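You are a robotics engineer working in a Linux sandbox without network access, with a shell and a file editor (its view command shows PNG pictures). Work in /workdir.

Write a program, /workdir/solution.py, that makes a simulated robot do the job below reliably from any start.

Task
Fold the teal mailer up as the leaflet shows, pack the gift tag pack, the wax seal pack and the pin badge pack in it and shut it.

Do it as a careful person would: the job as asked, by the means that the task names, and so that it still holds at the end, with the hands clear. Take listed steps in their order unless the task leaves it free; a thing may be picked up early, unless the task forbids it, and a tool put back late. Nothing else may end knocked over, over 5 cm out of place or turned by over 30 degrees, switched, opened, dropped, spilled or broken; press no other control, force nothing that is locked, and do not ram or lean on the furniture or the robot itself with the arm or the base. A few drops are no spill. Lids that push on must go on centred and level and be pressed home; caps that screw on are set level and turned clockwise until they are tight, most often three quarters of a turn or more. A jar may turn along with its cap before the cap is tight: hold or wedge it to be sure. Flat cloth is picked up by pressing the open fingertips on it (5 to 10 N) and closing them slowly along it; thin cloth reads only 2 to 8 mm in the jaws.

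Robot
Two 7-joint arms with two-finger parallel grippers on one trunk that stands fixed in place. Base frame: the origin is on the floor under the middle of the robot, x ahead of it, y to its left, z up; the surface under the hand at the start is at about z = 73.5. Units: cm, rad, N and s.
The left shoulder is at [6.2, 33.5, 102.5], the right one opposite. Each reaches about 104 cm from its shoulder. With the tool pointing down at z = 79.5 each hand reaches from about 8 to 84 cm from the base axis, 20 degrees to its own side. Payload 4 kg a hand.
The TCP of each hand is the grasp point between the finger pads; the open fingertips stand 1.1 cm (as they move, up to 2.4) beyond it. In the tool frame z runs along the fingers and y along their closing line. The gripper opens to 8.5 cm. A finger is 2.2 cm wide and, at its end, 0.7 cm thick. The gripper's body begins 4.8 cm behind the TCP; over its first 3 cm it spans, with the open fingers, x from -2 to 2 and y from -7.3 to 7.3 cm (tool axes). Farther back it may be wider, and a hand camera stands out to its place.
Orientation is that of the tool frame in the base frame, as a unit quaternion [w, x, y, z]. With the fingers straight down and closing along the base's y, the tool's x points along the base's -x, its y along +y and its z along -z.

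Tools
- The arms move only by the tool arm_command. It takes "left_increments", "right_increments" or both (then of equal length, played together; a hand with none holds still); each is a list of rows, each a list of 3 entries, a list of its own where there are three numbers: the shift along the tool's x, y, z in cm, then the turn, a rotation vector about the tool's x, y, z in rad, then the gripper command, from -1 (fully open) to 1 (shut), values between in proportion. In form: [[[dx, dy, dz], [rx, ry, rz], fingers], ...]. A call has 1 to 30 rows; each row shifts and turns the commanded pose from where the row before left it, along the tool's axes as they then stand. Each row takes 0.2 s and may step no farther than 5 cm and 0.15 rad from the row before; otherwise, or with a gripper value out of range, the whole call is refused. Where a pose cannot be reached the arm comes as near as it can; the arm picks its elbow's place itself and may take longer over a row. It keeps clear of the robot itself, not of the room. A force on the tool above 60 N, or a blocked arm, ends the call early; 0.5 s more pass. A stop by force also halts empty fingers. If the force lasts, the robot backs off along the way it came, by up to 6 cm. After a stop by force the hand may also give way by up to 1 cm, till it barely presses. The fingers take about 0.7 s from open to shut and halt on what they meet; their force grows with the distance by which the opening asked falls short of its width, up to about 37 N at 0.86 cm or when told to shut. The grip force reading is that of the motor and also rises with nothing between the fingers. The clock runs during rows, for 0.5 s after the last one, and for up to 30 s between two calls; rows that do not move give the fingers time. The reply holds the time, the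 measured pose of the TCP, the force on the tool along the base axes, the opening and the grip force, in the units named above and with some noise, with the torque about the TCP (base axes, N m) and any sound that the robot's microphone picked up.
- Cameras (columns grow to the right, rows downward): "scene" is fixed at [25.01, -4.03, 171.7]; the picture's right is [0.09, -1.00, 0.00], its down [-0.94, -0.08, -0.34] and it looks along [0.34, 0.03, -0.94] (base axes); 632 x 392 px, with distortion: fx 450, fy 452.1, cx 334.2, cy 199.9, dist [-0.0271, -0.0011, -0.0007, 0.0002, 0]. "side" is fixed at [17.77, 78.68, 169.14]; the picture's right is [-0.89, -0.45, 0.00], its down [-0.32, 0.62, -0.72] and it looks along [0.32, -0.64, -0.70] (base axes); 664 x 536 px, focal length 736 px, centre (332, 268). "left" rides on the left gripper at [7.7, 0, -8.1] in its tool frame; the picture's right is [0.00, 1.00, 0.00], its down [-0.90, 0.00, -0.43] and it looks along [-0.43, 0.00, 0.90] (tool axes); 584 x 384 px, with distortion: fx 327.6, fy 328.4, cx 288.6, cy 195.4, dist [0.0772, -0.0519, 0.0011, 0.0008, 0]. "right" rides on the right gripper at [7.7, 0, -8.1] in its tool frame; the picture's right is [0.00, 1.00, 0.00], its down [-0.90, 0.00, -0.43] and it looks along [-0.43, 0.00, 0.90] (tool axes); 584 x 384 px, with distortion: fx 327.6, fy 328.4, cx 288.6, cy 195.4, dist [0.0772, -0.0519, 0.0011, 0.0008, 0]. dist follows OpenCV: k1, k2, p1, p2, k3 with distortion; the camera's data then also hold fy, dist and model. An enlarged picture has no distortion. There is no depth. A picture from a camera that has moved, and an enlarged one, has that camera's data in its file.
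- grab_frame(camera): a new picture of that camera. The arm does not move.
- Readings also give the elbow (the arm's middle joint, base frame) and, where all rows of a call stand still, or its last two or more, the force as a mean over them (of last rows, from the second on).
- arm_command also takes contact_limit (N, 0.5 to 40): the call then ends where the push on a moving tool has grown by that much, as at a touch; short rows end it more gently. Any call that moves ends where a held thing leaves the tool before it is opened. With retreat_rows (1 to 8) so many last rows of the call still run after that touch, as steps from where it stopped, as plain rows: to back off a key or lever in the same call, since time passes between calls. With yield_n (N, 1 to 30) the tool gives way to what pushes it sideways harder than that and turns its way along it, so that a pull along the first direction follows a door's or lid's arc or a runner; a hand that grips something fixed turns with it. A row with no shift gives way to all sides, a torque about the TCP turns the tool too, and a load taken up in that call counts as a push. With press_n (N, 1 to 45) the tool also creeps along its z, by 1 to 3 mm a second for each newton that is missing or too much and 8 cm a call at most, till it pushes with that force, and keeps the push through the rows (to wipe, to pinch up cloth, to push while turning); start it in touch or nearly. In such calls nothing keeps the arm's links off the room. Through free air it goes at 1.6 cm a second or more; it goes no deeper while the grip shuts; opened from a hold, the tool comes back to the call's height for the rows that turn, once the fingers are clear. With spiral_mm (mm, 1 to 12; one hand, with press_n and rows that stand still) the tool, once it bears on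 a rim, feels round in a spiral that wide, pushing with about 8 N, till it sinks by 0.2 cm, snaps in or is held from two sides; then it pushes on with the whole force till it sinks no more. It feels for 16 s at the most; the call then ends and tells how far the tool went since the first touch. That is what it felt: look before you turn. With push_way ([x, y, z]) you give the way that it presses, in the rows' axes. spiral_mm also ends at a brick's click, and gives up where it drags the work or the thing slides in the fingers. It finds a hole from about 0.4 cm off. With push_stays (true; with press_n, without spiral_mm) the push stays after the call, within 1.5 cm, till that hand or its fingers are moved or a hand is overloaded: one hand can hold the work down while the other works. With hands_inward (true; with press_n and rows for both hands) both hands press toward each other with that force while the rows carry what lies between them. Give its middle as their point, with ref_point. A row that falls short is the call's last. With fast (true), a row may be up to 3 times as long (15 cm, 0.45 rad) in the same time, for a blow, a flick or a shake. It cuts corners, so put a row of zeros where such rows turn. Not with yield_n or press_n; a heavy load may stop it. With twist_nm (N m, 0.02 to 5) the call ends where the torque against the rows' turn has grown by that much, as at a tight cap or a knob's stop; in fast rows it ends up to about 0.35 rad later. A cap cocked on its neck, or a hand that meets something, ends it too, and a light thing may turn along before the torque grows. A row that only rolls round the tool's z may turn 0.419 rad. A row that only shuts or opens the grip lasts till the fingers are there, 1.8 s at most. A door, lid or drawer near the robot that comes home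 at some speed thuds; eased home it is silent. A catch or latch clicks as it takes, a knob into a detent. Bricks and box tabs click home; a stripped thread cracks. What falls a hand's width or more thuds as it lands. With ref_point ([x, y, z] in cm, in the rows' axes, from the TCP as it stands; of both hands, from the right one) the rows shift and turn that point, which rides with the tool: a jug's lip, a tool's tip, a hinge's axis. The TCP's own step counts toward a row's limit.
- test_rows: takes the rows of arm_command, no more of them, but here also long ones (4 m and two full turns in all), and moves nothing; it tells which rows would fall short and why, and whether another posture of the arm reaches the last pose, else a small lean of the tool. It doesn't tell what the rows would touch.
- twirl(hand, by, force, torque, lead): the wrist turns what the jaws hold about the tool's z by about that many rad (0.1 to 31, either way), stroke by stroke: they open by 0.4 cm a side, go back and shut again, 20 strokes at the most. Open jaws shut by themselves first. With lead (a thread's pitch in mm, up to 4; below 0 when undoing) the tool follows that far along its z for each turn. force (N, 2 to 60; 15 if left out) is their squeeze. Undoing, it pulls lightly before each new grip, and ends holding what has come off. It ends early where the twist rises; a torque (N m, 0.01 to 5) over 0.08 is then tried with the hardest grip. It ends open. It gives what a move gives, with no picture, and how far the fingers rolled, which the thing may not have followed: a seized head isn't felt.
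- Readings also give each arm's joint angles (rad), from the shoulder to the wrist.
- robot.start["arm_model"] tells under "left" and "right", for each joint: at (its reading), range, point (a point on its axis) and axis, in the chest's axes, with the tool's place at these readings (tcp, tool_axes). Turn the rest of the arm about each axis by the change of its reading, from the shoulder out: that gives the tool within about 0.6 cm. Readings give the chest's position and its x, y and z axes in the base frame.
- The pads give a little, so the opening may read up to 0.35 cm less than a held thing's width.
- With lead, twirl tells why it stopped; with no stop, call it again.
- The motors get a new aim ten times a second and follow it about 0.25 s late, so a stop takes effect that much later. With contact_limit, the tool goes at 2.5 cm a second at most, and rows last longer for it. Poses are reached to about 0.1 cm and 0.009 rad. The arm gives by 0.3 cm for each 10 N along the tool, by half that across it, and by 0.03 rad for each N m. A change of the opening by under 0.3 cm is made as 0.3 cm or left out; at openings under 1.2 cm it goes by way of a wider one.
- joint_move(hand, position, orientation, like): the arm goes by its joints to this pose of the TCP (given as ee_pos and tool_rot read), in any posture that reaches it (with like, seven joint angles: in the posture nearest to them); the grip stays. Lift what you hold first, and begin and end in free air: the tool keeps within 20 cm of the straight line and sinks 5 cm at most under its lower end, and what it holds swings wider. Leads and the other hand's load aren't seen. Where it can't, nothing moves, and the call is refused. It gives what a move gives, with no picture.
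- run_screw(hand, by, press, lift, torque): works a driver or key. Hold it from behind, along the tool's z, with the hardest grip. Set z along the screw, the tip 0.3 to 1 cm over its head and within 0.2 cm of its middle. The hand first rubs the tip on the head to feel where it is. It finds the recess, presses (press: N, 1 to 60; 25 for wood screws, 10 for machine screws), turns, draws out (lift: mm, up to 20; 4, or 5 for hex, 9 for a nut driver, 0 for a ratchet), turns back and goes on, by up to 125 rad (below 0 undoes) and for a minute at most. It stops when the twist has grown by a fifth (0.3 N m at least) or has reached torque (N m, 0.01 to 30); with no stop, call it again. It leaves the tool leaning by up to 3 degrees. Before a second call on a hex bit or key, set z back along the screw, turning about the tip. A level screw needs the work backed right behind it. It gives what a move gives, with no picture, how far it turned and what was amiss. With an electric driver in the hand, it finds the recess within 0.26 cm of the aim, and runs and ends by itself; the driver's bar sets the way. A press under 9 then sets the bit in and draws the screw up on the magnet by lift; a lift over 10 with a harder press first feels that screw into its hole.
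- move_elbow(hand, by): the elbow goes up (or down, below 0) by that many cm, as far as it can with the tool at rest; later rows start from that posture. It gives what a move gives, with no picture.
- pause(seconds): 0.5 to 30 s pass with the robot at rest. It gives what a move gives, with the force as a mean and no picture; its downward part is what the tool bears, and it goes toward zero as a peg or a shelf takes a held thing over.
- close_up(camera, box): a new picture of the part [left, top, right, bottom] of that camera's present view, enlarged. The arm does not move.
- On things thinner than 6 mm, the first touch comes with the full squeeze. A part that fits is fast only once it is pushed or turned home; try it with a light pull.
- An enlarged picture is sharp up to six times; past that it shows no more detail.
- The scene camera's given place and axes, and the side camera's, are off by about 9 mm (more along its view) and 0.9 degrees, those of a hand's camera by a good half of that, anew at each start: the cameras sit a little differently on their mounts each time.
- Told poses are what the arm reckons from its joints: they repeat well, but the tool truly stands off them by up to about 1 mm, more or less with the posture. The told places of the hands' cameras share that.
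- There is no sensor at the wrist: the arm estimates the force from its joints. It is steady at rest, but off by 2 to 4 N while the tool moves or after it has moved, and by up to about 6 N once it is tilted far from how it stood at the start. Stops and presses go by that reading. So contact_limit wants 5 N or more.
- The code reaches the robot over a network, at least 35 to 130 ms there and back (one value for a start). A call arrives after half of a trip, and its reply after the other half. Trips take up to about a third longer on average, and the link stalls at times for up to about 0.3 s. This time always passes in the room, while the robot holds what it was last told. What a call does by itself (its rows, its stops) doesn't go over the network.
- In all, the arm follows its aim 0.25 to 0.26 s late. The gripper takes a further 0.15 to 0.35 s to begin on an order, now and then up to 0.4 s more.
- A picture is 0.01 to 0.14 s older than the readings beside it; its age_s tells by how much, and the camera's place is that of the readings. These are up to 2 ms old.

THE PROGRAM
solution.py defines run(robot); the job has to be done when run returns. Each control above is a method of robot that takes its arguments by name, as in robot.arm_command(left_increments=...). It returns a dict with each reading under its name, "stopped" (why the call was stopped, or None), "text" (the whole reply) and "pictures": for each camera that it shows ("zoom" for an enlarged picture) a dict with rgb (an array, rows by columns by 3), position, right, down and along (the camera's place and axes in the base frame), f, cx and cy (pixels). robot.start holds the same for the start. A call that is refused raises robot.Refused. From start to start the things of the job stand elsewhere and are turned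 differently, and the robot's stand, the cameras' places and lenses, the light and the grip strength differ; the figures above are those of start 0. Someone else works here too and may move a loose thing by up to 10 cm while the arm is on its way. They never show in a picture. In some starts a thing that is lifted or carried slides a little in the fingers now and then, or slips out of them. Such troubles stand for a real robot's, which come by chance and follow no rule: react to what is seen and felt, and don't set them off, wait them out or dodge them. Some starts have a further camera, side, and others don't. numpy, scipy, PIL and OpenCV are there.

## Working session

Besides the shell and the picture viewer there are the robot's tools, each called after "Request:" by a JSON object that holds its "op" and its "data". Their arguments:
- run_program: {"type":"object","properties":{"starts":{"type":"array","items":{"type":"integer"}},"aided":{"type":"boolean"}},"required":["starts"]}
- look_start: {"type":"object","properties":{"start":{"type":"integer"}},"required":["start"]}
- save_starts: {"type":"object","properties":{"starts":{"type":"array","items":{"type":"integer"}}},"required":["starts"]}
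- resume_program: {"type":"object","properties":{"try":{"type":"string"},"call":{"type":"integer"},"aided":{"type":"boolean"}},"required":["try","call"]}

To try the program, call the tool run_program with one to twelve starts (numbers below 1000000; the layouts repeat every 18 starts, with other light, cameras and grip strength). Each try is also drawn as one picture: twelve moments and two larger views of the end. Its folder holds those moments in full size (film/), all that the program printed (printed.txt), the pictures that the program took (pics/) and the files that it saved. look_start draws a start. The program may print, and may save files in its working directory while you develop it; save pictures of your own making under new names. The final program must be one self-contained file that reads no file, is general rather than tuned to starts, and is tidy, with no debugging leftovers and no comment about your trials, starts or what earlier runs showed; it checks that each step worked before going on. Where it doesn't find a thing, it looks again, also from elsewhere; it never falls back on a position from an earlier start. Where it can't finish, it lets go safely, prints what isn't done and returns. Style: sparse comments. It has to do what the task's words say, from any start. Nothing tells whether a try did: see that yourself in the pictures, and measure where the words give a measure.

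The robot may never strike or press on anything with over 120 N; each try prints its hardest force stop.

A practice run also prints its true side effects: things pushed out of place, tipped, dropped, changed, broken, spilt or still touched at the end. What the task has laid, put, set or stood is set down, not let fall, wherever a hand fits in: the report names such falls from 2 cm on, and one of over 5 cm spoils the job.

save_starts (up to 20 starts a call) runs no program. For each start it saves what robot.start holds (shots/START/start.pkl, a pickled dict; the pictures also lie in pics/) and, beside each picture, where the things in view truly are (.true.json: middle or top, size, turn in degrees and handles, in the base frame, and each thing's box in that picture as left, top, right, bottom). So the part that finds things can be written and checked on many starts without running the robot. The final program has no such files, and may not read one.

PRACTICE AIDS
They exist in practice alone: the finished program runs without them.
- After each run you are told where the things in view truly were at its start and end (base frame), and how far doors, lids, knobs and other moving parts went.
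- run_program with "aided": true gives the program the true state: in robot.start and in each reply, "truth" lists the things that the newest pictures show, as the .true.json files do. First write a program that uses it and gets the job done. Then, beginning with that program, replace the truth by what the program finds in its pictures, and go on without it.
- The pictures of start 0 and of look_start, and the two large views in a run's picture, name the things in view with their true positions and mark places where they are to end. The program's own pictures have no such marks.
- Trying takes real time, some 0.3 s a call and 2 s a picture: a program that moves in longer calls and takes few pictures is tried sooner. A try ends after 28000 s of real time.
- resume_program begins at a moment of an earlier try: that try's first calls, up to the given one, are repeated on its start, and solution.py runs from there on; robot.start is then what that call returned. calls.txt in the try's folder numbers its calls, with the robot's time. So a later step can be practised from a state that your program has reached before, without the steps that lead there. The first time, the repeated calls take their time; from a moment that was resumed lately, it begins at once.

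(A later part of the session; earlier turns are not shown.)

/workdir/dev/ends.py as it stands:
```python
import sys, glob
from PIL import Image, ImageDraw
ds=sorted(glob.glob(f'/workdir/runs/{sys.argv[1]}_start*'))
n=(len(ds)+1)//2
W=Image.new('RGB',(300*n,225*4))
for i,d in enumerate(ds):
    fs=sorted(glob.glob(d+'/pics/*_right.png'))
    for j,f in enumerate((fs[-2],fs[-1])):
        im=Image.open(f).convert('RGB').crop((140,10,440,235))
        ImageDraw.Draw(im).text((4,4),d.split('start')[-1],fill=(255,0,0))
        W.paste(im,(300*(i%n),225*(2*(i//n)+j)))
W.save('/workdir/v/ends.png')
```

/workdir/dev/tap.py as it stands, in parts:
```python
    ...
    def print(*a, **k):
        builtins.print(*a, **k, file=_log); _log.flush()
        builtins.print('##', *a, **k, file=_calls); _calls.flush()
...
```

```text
truly, parts that move: teal mailer left inner wall turns from 90 (shut) to 0 (open) degrees: 0 at the start, 0 to 102.6 on the way, 98.6 at the end; teal mailer left wall top turns from 90 (shut) to 0 (open) degrees: 0 at the start, 0 to 99.5 on the way, 80.7 at the end; teal mailer left outer wall turns from 90 (shut) to 0 (open) degrees: -0 at the start, -11.1 to 90.4 on the way, 89.6 at the end; teal mailer left front ear turns from 90 (shut) to 0 (open) degrees: -0 at the start, -40 to 171.9 on the way, 89.5 at the end; teal mailer right front ear turns from 90 (shut) to 0 (open) degrees: -0 at the start, -40 to 172 on the way, 89.5 at the end; teal mailer left back ear turns from 90 (shut) to 0 (open) degrees: 0 at the start, -31.1 to 168.6 on the way, 89.5 at the end; teal mailer right inner wall turns from 90 (shut) to 0 (open) degrees: 0 at the start, 0 to 108.3 on the way, 99.4 at the end; teal mailer right wall top turns from 90 (shut) to 0 (open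) degrees: 0 at the start, -0.6 to 99.4 on the way, 79.8 at the end
The mailer is folded, packed and shut.

start 74: the program ran to its end; ended at 513 s after 322 calls; force stops 0; side effects: none; picture: runs/041_start74/film.png
truly, at the start (base frame, cm): teal mailer middle [56.8, -8.2, 73.6], turned -55.0 degrees; gift tag pack middle [49.2, 17.7, 74.3], turned 3.0 degrees; teal mailer inside top [57.1, -8.0, 73.8], turned -55.0 degrees; wax seal pack middle [65.0, -34.3, 74.3], turned -38.0 degrees; pin badge pack middle [75.6, -33.6, 74.3], turned 96.0 degrees; teal mailer left wall top middle [47.7, 4.9, 73.6], turned to 0.0 degrees (shut 90.0, open 0.0); teal mailer left inner wall middle [45.7, 7.7, 73.6], turned to 0.0 degrees (shut 90.0, open 0.0); teal mailer left outer wall middle [49.7, 2.1, 73.6], turned to -0.0 degrees (shut 90.0, open 0.0); teal mailer left front ear middle [42.9, -3.7, 73.6], turned to -0.0 degrees (shut 90.0, open 0.0); teal mailer left back ear middle [57.5, 6.4, 73.6], turned to 0.0 degrees (shut 90.0, open 0.0); folded white t-shirt middle [57.1, -55.9, 78.7], turned -90.0 degrees; teal mailer front wall middle [49.4, -13.3, 73.6], turned to 0.0 degrees (shut 90.0, open 0.0); teal mailer back wall middle [64.3, -3.0, 73.6], turned to -0.0 degrees (shut 90.0, open 0.0); teal mailer left lid wing middle [65.6, 10.7, 73.6], turned to 0.0 degrees (shut 90.0, open 0.0); folded white t-shirt middle [57.7, -56.5, 76.6], turned -89.0 degrees; teal mailer right front ear middle [56.1, -22.8, 73.6], turned to -0.0 degrees (shut 90.0, open 0.0)
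truly, at the end (base frame, cm): teal mailer middle [50.6, -8.9, 73.6], turned -92.0 degrees; gift tag pack middle [51.1, -8.7, 74.6], turned -2.0 degrees; teal mailer inside top [51.0, -8.9, 73.8], turned -92.0 degrees; wax seal pack middle [51.1, -8.7, 76.2], turned -2.0 degrees; pin badge pack middle [51.3, -8.7, 77.8], turned 177.0 degrees; teal mailer right wall top middle [50.4, -17.9, 80.0], turned to 80.5 degrees (shut 90.0, open 0.0); teal mailer left wall top middle [50.9, 0.2, 80.0], turned to 80.4 degrees (shut 90.0, open 0.0); teal mailer right outer wall middle [50.4, -18.2, 76.8], turned to 89.6 degrees (shut 90.0, open 0.0); teal mailer right front ear middle [47.1, -17.8, 76.7], turned to 89.5 degrees (shut 90.0, open 0.0); teal mailer left outer wall middle [50.9, 0.5, 76.8], turned to 89.6 degrees (shut 90.0, open 0.0); teal mailer right inner wall middle [50.4, -17.5, 77.0], turned to 98.7 degrees (shut 90.0, open 0.0); teal mailer right lid wing middle [50.5, -16.9, 77.4], turned to 95.1 degrees (shut 90.0, open 0.0); teal mailer left front ear middle [47.6, 0.2, 76.7], turned to 89.5 degrees (shut 90.0, open 0.0); teal mailer left inner wall middle [50.9, -0.2, 77.0], turned to 98.9 degrees (shut 90.0, open 0.0); teal mailer left lid wing middle [50.9, -0.7, 77.4], turned to 90.7 degrees (shut 90.0, open 0.0); teal mailer right back ear middle [53.6, -18.0, 76.6], turned to 89.5 degrees (shut 90.0, open 0.0)
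truly, parts that move: teal mailer left wall top turns from 90 (shut) to 0 (open) degrees: 0 at the start, 0 to 99.4 on the way, 80.4 at the end; teal mailer left inner wall turns from 90 (shut) to 0 (open) degrees: 0 at the start, 0 to 110.9 on the way, 98.9 at the end; teal mailer left outer wall turns from 90 (shut) to 0 (open) degrees: -0 at the start, -10.5 to 90.4 on the way, 89.6 at the end; teal mailer left front ear turns from 90 (shut) to 0 (open) degrees: -0 at the start, -40.4 to 171.5 on the way, 89.5 at the end; teal mailer left back ear turns from 90 (shut) to 0 (open) degrees: 0 at the start, -30.5 to 171.2 on the way, 89.5 at the end; teal mailer front wall turns from 90 (shut) to 0 (open) degrees: 0 at the start, 0 to 153.2 on the way, 89.2 at the end; teal mailer back wall turns from 90 (shut) to 0 (open) degrees: -0 at the start, -0 to 150.1 on the way, 91.2 at the end; teal mailer left lid wing turns from 90 (shut) to 0 (open) degrees: 0 at the start, -0.9 to 172 on the way, 90.7 at the end
Trouble: no hold of the pack
The mailer is folded, packed and shut.

start 75: the program ran to its end; ended at 499 s after 294 calls; force stops 0; side effects: none; picture: runs/041_start75/film.png
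truly, at the start (base frame, cm): teal mailer middle [54.8, -1.0, 73.6], turned -91.0 degrees; gift tag pack middle [45.9, 23.4, 74.3], turned 98.0 degrees; teal mailer inside top [55.2, -1.0, 73.8], turned -91.0 degrees; wax seal pack middle [45.0, -24.2, 74.3], turned 81.0 degrees; pin badge pack middle [75.5, -23.2, 74.3], turned 86.0 degrees; teal mailer left front ear middle [46.1, 10.8, 73.6], turned to -0.0 degrees (shut 90.0, open 0.0); teal mailer right inner wall middle [54.4, -20.4, 73.6], turned to 0.0 degrees (shut 90.0, open 0.0); teal mailer left outer wall middle [55.1, 11.5, 73.6], turned to -0.0 degrees (shut 90.0, open 0.0); teal mailer left wall top middle [55.1, 15.0, 73.6], turned to 0.0 degrees (shut 90.0, open 0.0); teal mailer left inner wall middle [55.2, 18.4, 73.6], turned to 0.0 degrees (shut 90.0, open 0.0); teal mailer right wall top middle [54.4, -17.0, 73.6], turned to 0.0 degrees (shut 90.0, open 0.0); folded white t-shirt middle [57.1, -45.9, 78.7], turned -90.0 degrees; teal mailer front wall middle [45.8, -0.8, 73.6], turned to 0.0 degrees (shut 90.0, open 0.0); teal mailer right front ear middle [45.6, -12.4, 73.6], turned to -0.0 degrees (shut 90.0, open 0.0); teal mailer right outer wall middle [54.5, -13.5, 73.6], turned to -0.0 degrees (shut 90.0, open 0.0); folded white t-shirt middle [57.7, -46.5, 76.6], turned -89.0 degrees
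truly, at the end (base frame, cm): teal mailer middle [49.9, -1.0, 73.6], turned -90.0 degrees; gift tag pack middle [50.5, -0.9, 74.6], turned 0.0 degrees; teal mailer inside top [50.3, -1.0, 73.8], turned -90.0 degrees; wax seal pack middle [50.5, -1.3, 76.2], turned 180.0 degrees; pin badge pack middle [50.5, -1.1, 77.8], turned 180.0 degrees; teal mailer right wall top middle [49.9, -10.0, 80.0], turned to 80.1 degrees (shut 90.0, open 0.0); teal mailer left wall top middle [49.9, 8.0, 80.0], turned to 82.5 degrees (shut 90.0, open 0.0); teal mailer right outer wall middle [49.9, -10.3, 76.8], turned to 89.6 degrees (shut 90.0, open 0.0); teal mailer left outer wall middle [49.9, 8.4, 76.8], turned to 89.6 degrees (shut 90.0, open 0.0); teal mailer right front ear middle [46.6, -10.0, 76.7], turned to 89.5 degrees (shut 90.0, open 0.0); teal mailer right inner wall middle [49.9, -9.6, 77.0], turned to 99.1 degrees (shut 90.0, open 0.0); teal mailer left front ear middle [46.6, 8.0, 76.7], turned to 89.5 degrees (shut 90.0, open 0.0); teal mailer left inner wall middle [49.9, 7.7, 76.9], turned to 96.8 degrees (shut 90.0, open 0.0); teal mailer right lid wing middle [50.0, -9.0, 77.4], turned to 95.7 degrees (shut 90.0, open 0.0); teal mailer left lid wing middle [50.0, 7.1, 77.4], turned to 91.6 degrees (shut 90.0, open 0.0); teal mailer right back ear middle [53.2, -10.0, 76.6], turned to 89.5 degrees (shut 90.0, open 0.0)
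truly, parts that move: teal mailer left front ear turns from 90 (shut) to 0 (open) degrees: -0 at the start, -41.7 to 172 on the way, 89.5 at the end; teal mailer right inner wall turns from 90 (shut) to 0 (open) degrees: 0 at the start, 0 to 101.6 on the way, 99.1 at the end; teal mailer left outer wall turns from 90 (shut) to 0 (open) degrees: -0 at the start, -9.9 to 90.5 on the way, 89.6 at the end; teal mailer left wall top turns from 90 (shut) to 0 (open) degrees: 0 at the start, 0 to 99.5 on the way, 82.5 at the end; teal mailer left inner wall turns from 90 (shut) to 0 (open) degrees: 0 at the start, 0 to 99.3 on the way, 96.8 at the end; teal mailer right wall top turns from 90 (shut) to 0 (open) degrees: 0 at the start, -0.6 to 99.4 on the way, 80.1 at the end; teal mailer front wall turns from 90 (shut) to 0 (open) degrees: 0 at the start, 0 to 153.5 on the way, 89.3 at the end; teal mailer right front ear turns from 90 (shut) to 0 (open) degrees: -0 at the start, -41.7 to 172 on the way, 89.5 at the end
The mailer is folded, packed and shut.

start 77: the program ran to its end; ended at 489 s after 304 calls; force stops 0; side effects: none; picture: runs/041_start77/film.png
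truly, at the start (base frame, cm): teal mailer middle [54.4, 0.6, 73.6], turned -115.0 degrees; gift tag pack middle [50.4, 27.6, 74.3], turned -156.0 degrees; teal mailer inside top [54.8, 0.4, 73.8], turned -115.0 degrees; wax seal pack middle [64.8, -25.1, 74.3], turned 179.0 degrees; pin badge pack middle [81.3, -25.3, 74.3], turned -20.0 degrees; teal mailer left front ear middle [51.2, 14.9, 73.6], turned to -0.0 degrees (shut 90.0, open 0.0); teal mailer right inner wall middle [46.3, -17.0, 73.6], turned to 0.0 degrees (shut 90.0, open 0.0); teal mailer right wall top middle [47.7, -13.9, 73.6], turned to 0.0 degrees (shut 90.0, open 0.0); teal mailer left inner wall middle [62.5, 18.2, 73.6], turned to 0.0 degrees (shut 90.0, open 0.0); teal mailer left wall top middle [61.1, 15.1, 73.6], turned to 0.0 degrees (shut 90.0, open 0.0); teal mailer left outer wall middle [59.6, 12.0, 73.6], turned to -0.0 degrees (shut 90.0, open 0.0); teal mailer right outer wall middle [49.2, -10.8, 73.6], turned to -0.0 degrees (shut 90.0, open 0.0); teal mailer right back ear middle [57.7, -13.7, 73.6], turned to 0.0 degrees (shut 90.0, open 0.0); teal mailer front wall middle [46.2, 4.4, 73.6], turned to 0.0 degrees (shut 90.0, open 0.0); teal mailer right lid wing middle [66.4, -16.5, 73.6], turned to 0.0 degrees (shut 90.0, open 0.0); teal mailer right front ear middle [41.4, -6.2, 73.6], turned to -0.0 degrees (shut 90.0, open 0.0)
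truly, at the end (base frame, cm): teal mailer middle [50.0, -0.4, 73.6], turned -92.0 degrees; gift tag pack middle [50.3, 0.2, 74.6], turned 179.0 degrees; teal mailer inside top [50.4, -0.4, 73.8], turned -92.0 degrees; wax seal pack middle [50.6, -0.4, 76.2], turned 178.0 degrees; pin badge pack middle [50.6, -0.5, 77.8], turned -1.0 degrees; teal mailer right wall top middle [49.7, -9.4, 80.0], turned to 79.8 degrees (shut 90.0, open 0.0); teal mailer left wall top middle [50.3, 8.6, 80.0], turned to 80.8 degrees (shut 90.0, open 0.0); teal mailer right outer wall middle [49.7, -9.8, 76.8], turned to 89.6 degrees (shut 90.0, open 0.0); teal mailer right front ear middle [46.4, -9.3, 76.7], turned to 89.5 degrees (shut 90.0, open 0.0); teal mailer left outer wall middle [50.3, 8.9, 76.8], turned to 89.6 degrees (shut 90.0, open 0.0); teal mailer right inner wall middle [49.7, -9.0, 77.0], turned to 99.4 degrees (shut 90.0, open 0.0); teal mailer right lid wing middle [49.8, -8.4, 77.4], turned to 95.5 degrees (shut 90.0, open 0.0); teal mailer left front ear middle [47.0, 8.7, 76.7], turned to 89.5 degrees (shut 90.0, open 0.0); teal mailer left inner wall middle [50.3, 8.2, 77.0], turned to 98.5 degrees (shut 90.0, open 0.0); teal mailer left lid wing middle [50.3, 7.7, 77.4], turned to 92.2 degrees (shut 90.0, open 0.0); teal mailer right back ear middle [53.0, -9.5, 76.6], turned to 89.5 degrees (shut 90.0, open 0.0)
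truly, parts that move: teal mailer left front ear turns from 90 (shut) to 0 (open) degrees: -0 at the start, -43.8 to 172 on the way, 89.5 at the end; teal mailer right inner wall turns from 90 (shut) to 0 (open) degrees: 0 at the start, 0 to 110.8 on the way, 99.4 at the end; teal mailer right wall top turns from 90 (shut) to 0 (open) degrees: 0 at the start, -0.6 to 99.2 on the way, 79.8 at the end; teal mailer left inner wall turns from 90 (shut) to 0 (open) degrees: 0 at the start, 0 to 110.8 on the way, 98.5 at the end; teal mailer left wall top turns from 90 (shut) to 0 (open) degrees: 0 at the start, 0 to 98.3 on the way, 80.8 at the end; teal mailer left outer wall turns from 90 (shut) to 0 (open) degrees: -0 at the start, -11.3 to 90.4 on the way, 89.6 at the end; teal mailer right outer wall turns from 90 (shut) to 0 (open) degrees: -0 at the start, -0.1 to 90.9 on the way, 89.6 at the end; teal mailer right back ear turns from 90 (shut) to 0 (open) degrees: 0 at the start, -38.2 to 171.6 on the way, 89.5 at the end
The mailer is folded, packed and shut.

start 79: the program ran to its end; ended at 533 s after 344 calls; force stops 0; side effects: none; picture: runs/041_start79/film.png
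truly, at the start (base frame, cm): teal mailer middle [55.2, -11.8, 73.6], turned -77.0 degrees; gift tag pack middle [54.4, 20.5, 74.3], turned 126.0 degrees; teal mailer inside top [55.6, -11.7, 73.8], turned -77.0 degrees; wax seal pack middle [45.5, -33.2, 74.3], turned 98.0 degrees; pin badge pack middle [77.9, -27.4, 74.3], turned -29.0 degrees; teal mailer left inner wall middle [50.8, 7.1, 73.6], turned to 0.0 degrees (shut 90.0, open 0.0); teal mailer left wall top middle [51.6, 3.8, 73.6], turned to 0.0 degrees (shut 90.0, open 0.0); teal mailer left front ear middle [43.9, -2.5, 73.6], turned to -0.0 degrees (shut 90.0, open 0.0); teal mailer left outer wall middle [52.4, 0.4, 73.6], turned to -0.0 degrees (shut 90.0, open 0.0); teal mailer left back ear middle [61.3, 1.6, 73.6], turned to 0.0 degrees (shut 90.0, open 0.0); teal mailer front wall middle [46.5, -13.8, 73.6], turned to 0.0 degrees (shut 90.0, open 0.0); teal mailer right front ear middle [49.2, -25.1, 73.6], turned to -0.0 degrees (shut 90.0, open 0.0); teal mailer right outer wall middle [58.1, -23.9, 73.6], turned to -0.0 degrees (shut 90.0, open 0.0); teal mailer right wall top middle [58.9, -27.3, 73.6], turned to 0.0 degrees (shut 90.0, open 0.0); teal mailer right inner wall middle [59.7, -30.7, 73.6], turned to 0.0 degrees (shut 90.0, open 0.0); teal mailer back wall middle [64.1, -9.7, 73.6], turned to -0.0 degrees (shut 90.0, open 0.0)
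truly, at the end (base frame, cm): teal mailer middle [50.2, -8.0, 73.6], turned -92.0 degrees; gift tag pack middle [50.7, -7.7, 74.6], turned -1.0 degrees; teal mailer inside top [50.6, -8.0, 73.8], turned -92.0 degrees; wax seal pack middle [50.6, -8.1, 76.2], turned 178.0 degrees; pin badge pack middle [50.7, -8.0, 77.8], turned -1.0 degrees; teal mailer right wall top middle [49.9, -17.0, 80.0], turned to 80.1 degrees (shut 90.0, open 0.0); teal mailer left wall top middle [50.4, 1.1, 80.0], turned to 80.1 degrees (shut 90.0, open 0.0); teal mailer right outer wall middle [49.9, -17.3, 76.8], turned to 89.6 degrees (shut 90.0, open 0.0); teal mailer left outer wall middle [50.5, 1.4, 76.8], turned to 89.6 degrees (shut 90.0, open 0.0); teal mailer right front ear middle [46.6, -16.9, 76.7], turned to 89.5 degrees (shut 90.0, open 0.0); teal mailer right inner wall middle [49.9, -16.6, 77.0], turned to 99.1 degrees (shut 90.0, open 0.0); teal mailer right lid wing middle [50.0, -16.0, 77.4], turned to 94.7 degrees (shut 90.0, open 0.0); teal mailer left front ear middle [47.1, 1.1, 76.7], turned to 89.5 degrees (shut 90.0, open 0.0); teal mailer left inner wall middle [50.4, 0.7, 77.0], turned to 99.1 degrees (shut 90.0, open 0.0); teal mailer left lid wing middle [50.5, 0.2, 77.4], turned to 91.7 degrees (shut 90.0, open 0.0); teal mailer right back ear middle [53.1, -17.1, 76.6], turned to 89.5 degrees (shut 90.0, open 0.0)
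truly, parts that move: teal mailer left inner wall turns from 90 (shut) to 0 (open) degrees: 0 at the start, 0 to 112.3 on the way, 99.1 at the end; teal mailer left wall top turns from 90 (shut) to 0 (open) degrees: 0 at the start, 0 to 98.6 on the way, 80.1 at the end; teal mailer left front ear turns from 90 (shut) to 0 (open) degrees: -0 at the start, -41.6 to 172 on the way, 89.5 at the end; teal mailer left outer wall turns from 90 (shut) to 0 (open) degrees: -0 at the start, -10.1 to 90.4 on the way, 89.6 at the end; teal mailer left back ear turns from 90 (shut) to 0 (open) degrees: 0 at the start, -31.7 to 170 on the way, 89.5 at the end; teal mailer front wall turns from 90 (shut) to 0 (open) degrees: 0 at the start, 0 to 153.4 on the way, 89.3 at the end; teal mailer right front ear turns from 90 (shut) to 0 (open) degrees: -0 at the start, -41.6 to 172 on the way, 89.5 at the end; teal mailer right outer wall turns from 90 (shut) to 0 (open) degrees: -0 at the start, -0.1 to 91 on the way, 89.6 at the end
Trouble: the mailer is not at the edge
Trouble: no room beside the pack
The mailer is folded, packed and shut.

start 86: the program ran to its end; ended at 473 s after 307 calls; force stops 0; side effects: none; picture: runs/041_start86/film.png
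truly, at the start (base frame, cm): teal mailer middle [52.2, 2.9, 73.6], turned -110.0 degrees; gift tag pack middle [47.0, 29.5, 74.3], turned 125.0 degrees; teal mailer inside top [52.6, 2.8, 73.8], turned -110.0 degrees; wax seal pack middle [51.2, -28.1, 74.3], turned 60.0 degrees; pin badge pack middle [76.4, -22.1, 74.3], turned -52.0 degrees; teal mailer right inner wall middle [45.5, -15.3, 73.6], turned to 0.0 degrees (shut 90.0, open 0.0); teal mailer left front ear middle [47.9, 16.9, 73.6], turned to -0.0 degrees (shut 90.0, open 0.0); teal mailer left wall top middle [57.8, 17.9, 73.6], turned to 0.0 degrees (shut 90.0, open 0.0); folded white t-shirt middle [57.1, -45.9, 78.7], turned -90.0 degrees; teal mailer left outer wall middle [56.6, 14.7, 73.6], turned to -0.0 degrees (shut 90.0, open 0.0); teal mailer left inner wall middle [59.0, 21.2, 73.6], turned to 0.0 degrees (shut 90.0, open 0.0); teal mailer right wall top middle [46.7, -12.1, 73.6], turned to 0.0 degrees (shut 90.0, open 0.0); folded white t-shirt middle [57.7, -46.5, 76.6], turned -89.0 degrees; teal mailer right outer wall middle [47.9, -8.8, 73.6], turned to -0.0 degrees (shut 90.0, open 0.0); teal mailer right back ear middle [56.6, -11.0, 73.6], turned to 0.0 degrees (shut 90.0, open 0.0); teal mailer front wall middle [43.8, 6.1, 73.6], turned to 0.0 degrees (shut 90.0, open 0.0)
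truly, at the end (base frame, cm): teal mailer middle [50.0, 3.1, 73.6], turned -89.0 degrees; gift tag pack middle [50.5, 3.4, 74.6], turned 1.0 degrees; teal mailer inside top [50.4, 3.1, 73.8], turned -89.0 degrees; wax seal pack middle [50.7, 2.9, 76.2], turned -179.0 degrees; pin badge pack middle [50.7, 3.0, 77.8], turned 1.0 degrees; teal mailer left wall top middle [49.9, 12.1, 80.0], turned to 80.8 degrees (shut 90.0, open 0.0); teal mailer right wall top middle [50.1, -5.9, 80.0], turned to 80.7 degrees (shut 90.0, open 0.0); teal mailer left outer wall middle [49.9, 12.5, 76.8], turned to 89.6 degrees (shut 90.0, open 0.0); teal mailer right outer wall middle [50.1, -6.2, 76.8], turned to 89.6 degrees (shut 90.0, open 0.0); teal mailer left front ear middle [46.6, 12.1, 76.7], turned to 89.5 degrees (shut 90.0, open 0.0); teal mailer right front ear middle [46.8, -5.9, 76.7], turned to 89.5 degrees (shut 90.0, open 0.0); teal mailer left inner wall middle [49.9, 11.8, 77.0], turned to 98.5 degrees (shut 90.0, open 0.0); teal mailer right inner wall middle [50.1, -5.5, 77.0], turned to 98.6 degrees (shut 90.0, open 0.0); teal mailer left lid wing middle [50.0, 11.3, 77.4], turned to 91.2 degrees (shut 90.0, open 0.0); teal mailer right lid wing middle [50.2, -4.8, 77.4], turned to 95.8 degrees (shut 90.0, open 0.0); teal mailer left back ear middle [53.1, 12.2, 76.6], turned to 89.5 degrees (shut 90.0, open 0.0)
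truly, parts that move: teal mailer right inner wall turns from 90 (shut) to 0 (open) degrees: 0 at the start, 0 to 110.6 on the way, 98.6 at the end; teal mailer left front ear turns from 90 (shut) to 0 (open) degrees: -0 at the start, -45.2 to 172 on the way, 89.5 at the end; teal mailer left wall top turns from 90 (shut) to 0 (open) degrees: 0 at the start, 0 to 99.6 on the way, 80.8 at the end; teal mailer left outer wall turns from 90 (shut) to 0 (open) degrees: -0 at the start, -9.9 to 90.4 on the way, 89.6 at the end; teal mailer left inner wall turns from 90 (shut) to 0 (open) degrees: 0 at the start, 0 to 110.9 on the way, 98.5 at the end; teal mailer right wall top turns from 90 (shut) to 0 (open) degrees: 0 at the start, -0.7 to 99.6 on the way, 80.7 at the end; teal mailer right outer wall turns from 90 (shut) to 0 (open) degrees: -0 at the start, -0.1 to 90.9 on the way, 89.6 at the end; teal mailer right back ear turns from 90 (shut) to 0 (open) degrees: 0 at the start, -36.4 to 169.3 on the way, 89.5 at the end
The mailer is folded, packed and shut.

start 89: the program ran to its end; ended at 483 s after 299 calls; force stops 0; side effects: none; picture: runs/041_start89/film.png
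truly, at the start (base frame, cm): teal mailer middle [60.8, -2.0, 73.6], turned -57.0 degrees; gift tag pack middle [66.5, 23.6, 74.3], turned 128.0 degrees; teal mailer inside top [61.2, -1.7, 73.8], turned -57.0 degrees; wax seal pack middle [53.6, -34.7, 74.3], turned -10.0 degrees; pin badge pack middle [78.0, -31.6, 74.3], turned 47.0 degrees; teal mailer right front ear middle [59.6, -16.6, 73.6], turned to -0.0 degrees (shut 90.0, open 0.0); teal mailer left inner wall middle [50.4, 14.4, 73.6], turned to 0.0 degrees (shut 90.0, open 0.0); teal mailer left wall top middle [52.2, 11.5, 73.6], turned to 0.0 degrees (shut 90.0, open 0.0); teal mailer left front ear middle [47.1, 3.0, 73.6], turned to -0.0 degrees (shut 90.0, open 0.0); teal mailer front wall middle [53.2, -6.8, 73.6], turned to 0.0 degrees (shut 90.0, open 0.0); teal mailer left outer wall middle [54.1, 8.6, 73.6], turned to -0.0 degrees (shut 90.0, open 0.0); teal mailer right outer wall middle [67.6, -12.5, 73.6], turned to -0.0 degrees (shut 90.0, open 0.0); teal mailer right wall top middle [69.4, -15.4, 73.6], turned to 0.0 degrees (shut 90.0, open 0.0); teal mailer left back ear middle [62.1, 12.6, 73.6], turned to 0.0 degrees (shut 90.0, open 0.0); teal mailer right inner wall middle [71.3, -18.3, 73.6], turned to 0.0 degrees (shut 90.0, open 0.0); folded white t-shirt middle [62.1, -50.9, 78.7], turned -90.0 degrees
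truly, at the end (base frame, cm): teal mailer middle [52.8, -2.2, 73.6], turned -91.0 degrees; gift tag pack middle [53.5, -1.8, 74.6], turned -1.0 degrees; pin badge pack middle [53.5, -2.4, 77.8], turned 179.0 degrees; teal mailer left wall top middle [53.0, 6.8, 80.0], turned to 79.7 degrees (shut 90.0, open 0.0); teal mailer right wall top middle [52.6, -11.2, 80.0], turned to 80.2 degrees (shut 90.0, open 0.0); teal mailer left outer wall middle [53.0, 7.2, 76.8], turned to 89.6 degrees (shut 90.0, open 0.0); teal mailer right outer wall middle [52.6, -11.5, 76.8], turned to 89.6 degrees (shut 90.0, open 0.0); teal mailer left front ear middle [49.7, 6.9, 76.7], turned to 89.5 degrees (shut 90.0, open 0.0); teal mailer left inner wall middle [53.0, 6.5, 77.0], turned to 99.5 degrees (shut 90.0, open 0.0); teal mailer right inner wall middle [52.7, -10.8, 77.0], turned to 99.0 degrees (shut 90.0, open 0.0); teal mailer left lid wing middle [53.0, 6.0, 77.4], turned to 91.5 degrees (shut 90.0, open 0.0); teal mailer right lid wing middle [52.7, -10.1, 77.4], turned to 95.7 degrees (shut 90.0, open 0.0); teal mailer left back ear middle [56.2, 6.8, 76.6], turned to 89.5 degrees (shut 90.0, open 0.0); teal mailer right back ear middle [55.9, -11.3, 76.6], turned to 89.5 degrees (shut 90.0, open 0.0); teal mailer lid middle [52.9, -2.2, 79.7], turned to 91.3 degrees (shut 90.0, open 0.0); teal mailer front wall middle [46.9, -2.1, 76.8], turned to 89.3 degrees (shut 90.0, open 0.0)
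truly, parts that move: teal mailer right front ear turns from 90 (shut) to 0 (open) degrees: -0 at the start, -37.7 to 172 on the way, 89.5 at the end; teal mailer left inner wall turns from 90 (shut) to 0 (open) degrees: 0 at the start, 0 to 110.9 on the way, 99.5 at the end; teal mailer left wall top turns from 90 (shut) to 0 (open) degrees: 0 at the start, 0 to 99.4 on the way, 79.7 at the end; teal mailer left front ear turns from 90 (shut) to 0 (open) degrees: -0 at the start, -37.7 to 172 on the way, 89.5 at the end; teal mailer front wall turns from 90 (shut) to 0 (open) degrees: 0 at the start, 0 to 152.9 on the way, 89.3 at the end; teal mailer left outer wall turns from 90 (shut) to 0 (open) degrees: -0 at the start, -10 to 90.4 on the way, 89.6 at the end; teal mailer right outer wall turns from 90 (shut) to 0 (open) degrees: -0 at the start, -0.1 to 91 on the way, 89.6 at the end; teal mailer right wall top turns from 90 (shut) to 0 (open) degrees: 0 at the start, -0.3 to 99.1 on the way, 80.2 at the end
The mailer is folded, packed and shut.

start 106: the program ran to its end; ended at 471 s after 292 calls; force stops 0; side effects: none; picture: runs/041_start106/film.png
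truly, at the start (base frame, cm): teal mailer middle [60.3, 3.7, 73.6], turned -105.0 degrees; gift tag pack middle [52.2, 28.1, 74.3], turned -34.0 degrees; teal mailer inside top [60.7, 3.6, 73.8], turned -105.0 degrees; wax seal pack middle [58.0, -24.5, 74.3], turned -32.0 degrees; pin badge pack middle [66.9, -24.4, 74.3], turned 88.0 degrees; teal mailer right inner wall middle [55.4, -15.1, 73.6], turned to 0.0 degrees (shut 90.0, open 0.0); teal mailer right wall top middle [56.3, -11.8, 73.6], turned to 0.0 degrees (shut 90.0, open 0.0); teal mailer right outer wall middle [57.1, -8.4, 73.6], turned to -0.0 degrees (shut 90.0, open 0.0); teal mailer right front ear middle [48.7, -5.3, 73.6], turned to -0.0 degrees (shut 90.0, open 0.0); folded white t-shirt middle [62.1, -45.9, 78.7], turned -90.0 degrees; teal mailer left front ear middle [54.7, 17.2, 73.6], turned to -0.0 degrees (shut 90.0, open 0.0); teal mailer right back ear middle [66.0, -9.8, 73.6], turned to 0.0 degrees (shut 90.0, open 0.0); teal mailer front wall middle [51.6, 6.0, 73.6], turned to 0.0 degrees (shut 90.0, open 0.0); folded white t-shirt middle [62.7, -46.5, 76.6], turned -89.0 degrees; folded white t-shirt middle [63.0, -46.0, 74.5], turned -91.0 degrees; teal mailer left outer wall middle [63.5, 15.8, 73.6], turned to -0.0 degrees (shut 90.0, open 0.0)
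truly, at the end (base frame, cm): teal mailer middle [53.5, 2.7, 73.6], turned -91.0 degrees; gift tag pack middle [54.2, 2.9, 74.6], turned -1.0 degrees; teal mailer inside top [53.9, 2.7, 73.8], turned -91.0 degrees; wax seal pack middle [54.2, 2.5, 76.2], turned -1.0 degrees; pin badge pack middle [54.3, 2.5, 77.8], turned 178.0 degrees; teal mailer left wall top middle [53.7, 11.8, 80.0], turned to 80.7 degrees (shut 90.0, open 0.0); teal mailer right wall top middle [53.3, -6.3, 80.0], turned to 79.9 degrees (shut 90.0, open 0.0); teal mailer left outer wall middle [53.7, 12.1, 76.8], turned to 89.6 degrees (shut 90.0, open 0.0); teal mailer right outer wall middle [53.3, -6.6, 76.8], turned to 89.6 degrees (shut 90.0, open 0.0); teal mailer left front ear middle [50.4, 11.8, 76.7], turned to 89.5 degrees (shut 90.0, open 0.0); teal mailer left inner wall middle [53.7, 11.4, 77.0], turned to 98.5 degrees (shut 90.0, open 0.0); teal mailer left lid wing middle [53.8, 10.8, 77.4], turned to 93.1 degrees (shut 90.0, open 0.0); teal mailer right front ear middle [50.0, -6.2, 76.7], turned to 89.5 degrees (shut 90.0, open 0.0); teal mailer right inner wall middle [53.3, -5.9, 77.0], turned to 99.4 degrees (shut 90.0, open 0.0); teal mailer right lid wing middle [53.4, -5.2, 77.4], turned to 96.6 degrees (shut 90.0, open 0.0); teal mailer left back ear middle [56.9, 11.7, 76.6], turned to 89.5 degrees (shut 90.0, open 0.0)
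truly, parts that move: teal mailer right inner wall turns from 90 (shut) to 0 (open) degrees: 0 at the start, 0 to 100.8 on the way, 99.4 at the end; teal mailer right wall top turns from 90 (shut) to 0 (open) degrees: 0 at the start, -0.6 to 98.7 on the way, 79.9 at the end; teal mailer right outer wall turns from 90 (shut) to 0 (open) degrees: -0 at the start, -0.1 to 90.8 on the way, 89.6 at the end; teal mailer right front ear turns from 90 (shut) to 0 (open) degrees: -0 at the start, -40.7 to 172 on the way, 89.5 at the end; teal mailer left front ear turns from 90 (shut) to 0 (open) degrees: -0 at the start, -40.6 to 172 on the way, 89.5 at the end; teal mailer right back ear turns from 90 (shut) to 0 (open) degrees: 0 at the start, -32.5 to 170.4 on the way, 89.5 at the end; teal mailer front wall turns from 90 (shut) to 0 (open) degrees: 0 at the start, 0 to 153.6 on the way, 89.2 at the end; teal mailer left outer wall turns from 90 (shut) to 0 (open) degrees: -0 at the start, -11.5 to 90.4 on the way, 89.6 at the end
The mailer is folded, packed and shut.
```

```bash
cd /workdir; ./R 041 2>/dev/null; python3 dev/ends.py 041
```

```text
## runs/041_start106: The mailer is folded, packed and shut.;
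## runs/041_start66: The mailer is folded, packed and shut.;
## runs/041_start72: The mailer is folded, packed and shut.;
## runs/041_start73: The mailer is folded, packed and shut.;
## runs/041_start74: Trouble: no hold of the pack;The mailer is folded, packed and shut.;
## runs/041_start75: The mailer is folded, packed and shut.;
## runs/041_start77: The mailer is folded, packed and shut.;
## runs/041_start79: Trouble: the mailer is not at the edge;Trouble: no room beside the pack;The mailer is folded, packed and shut.;
## runs/041_start86: The mailer is folded, packed and shut.;
## runs/041_start89: The mailer is folded, packed and shut.;
```

View /workdir/v/ends.png

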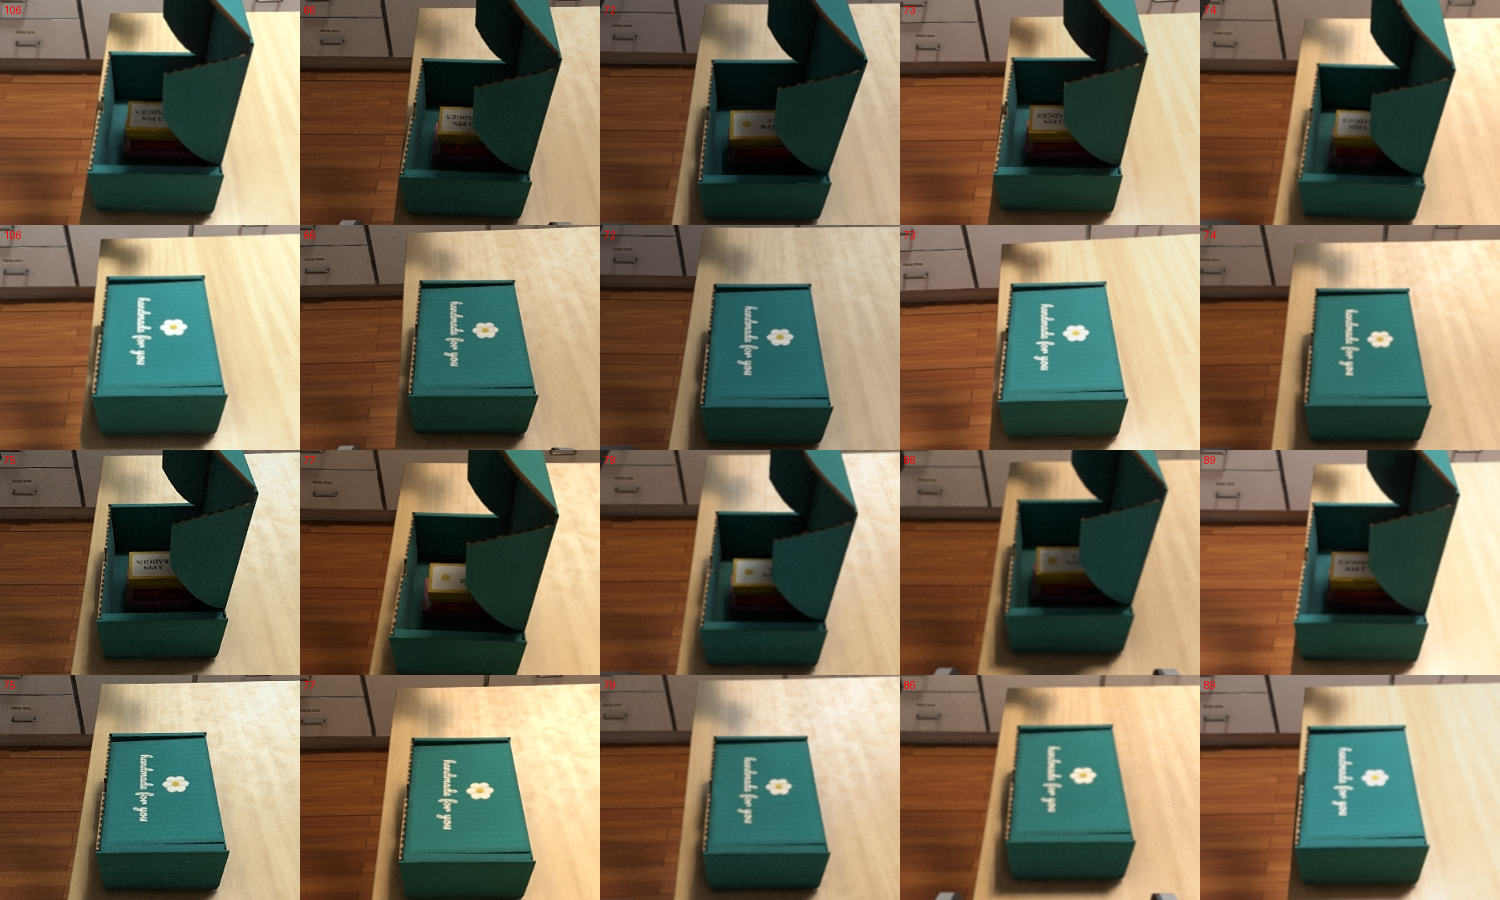

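```bash
cd /workdir && md5sum solution.py old/solution_clean_041.py && wc -l solution.py && python -c "import ast;ast.parse(open('solution.py').read());print('ok')" && grep -nE "open\(|truth|pickle|imwrite|\.save\(|np\.load|TODO|debug" solution.py; ls
```

```text
8fb95d616f9437df60aadf5d1a804c78  solution.py
8fb95d616f9437df60aadf5d1a804c78  old/solution_clean_041.py
1323 solution.py
ok
B
C
L
R
S
__pycache__
dev
mont.py
old
pics
runs
shots
solution.py
start0
v
```

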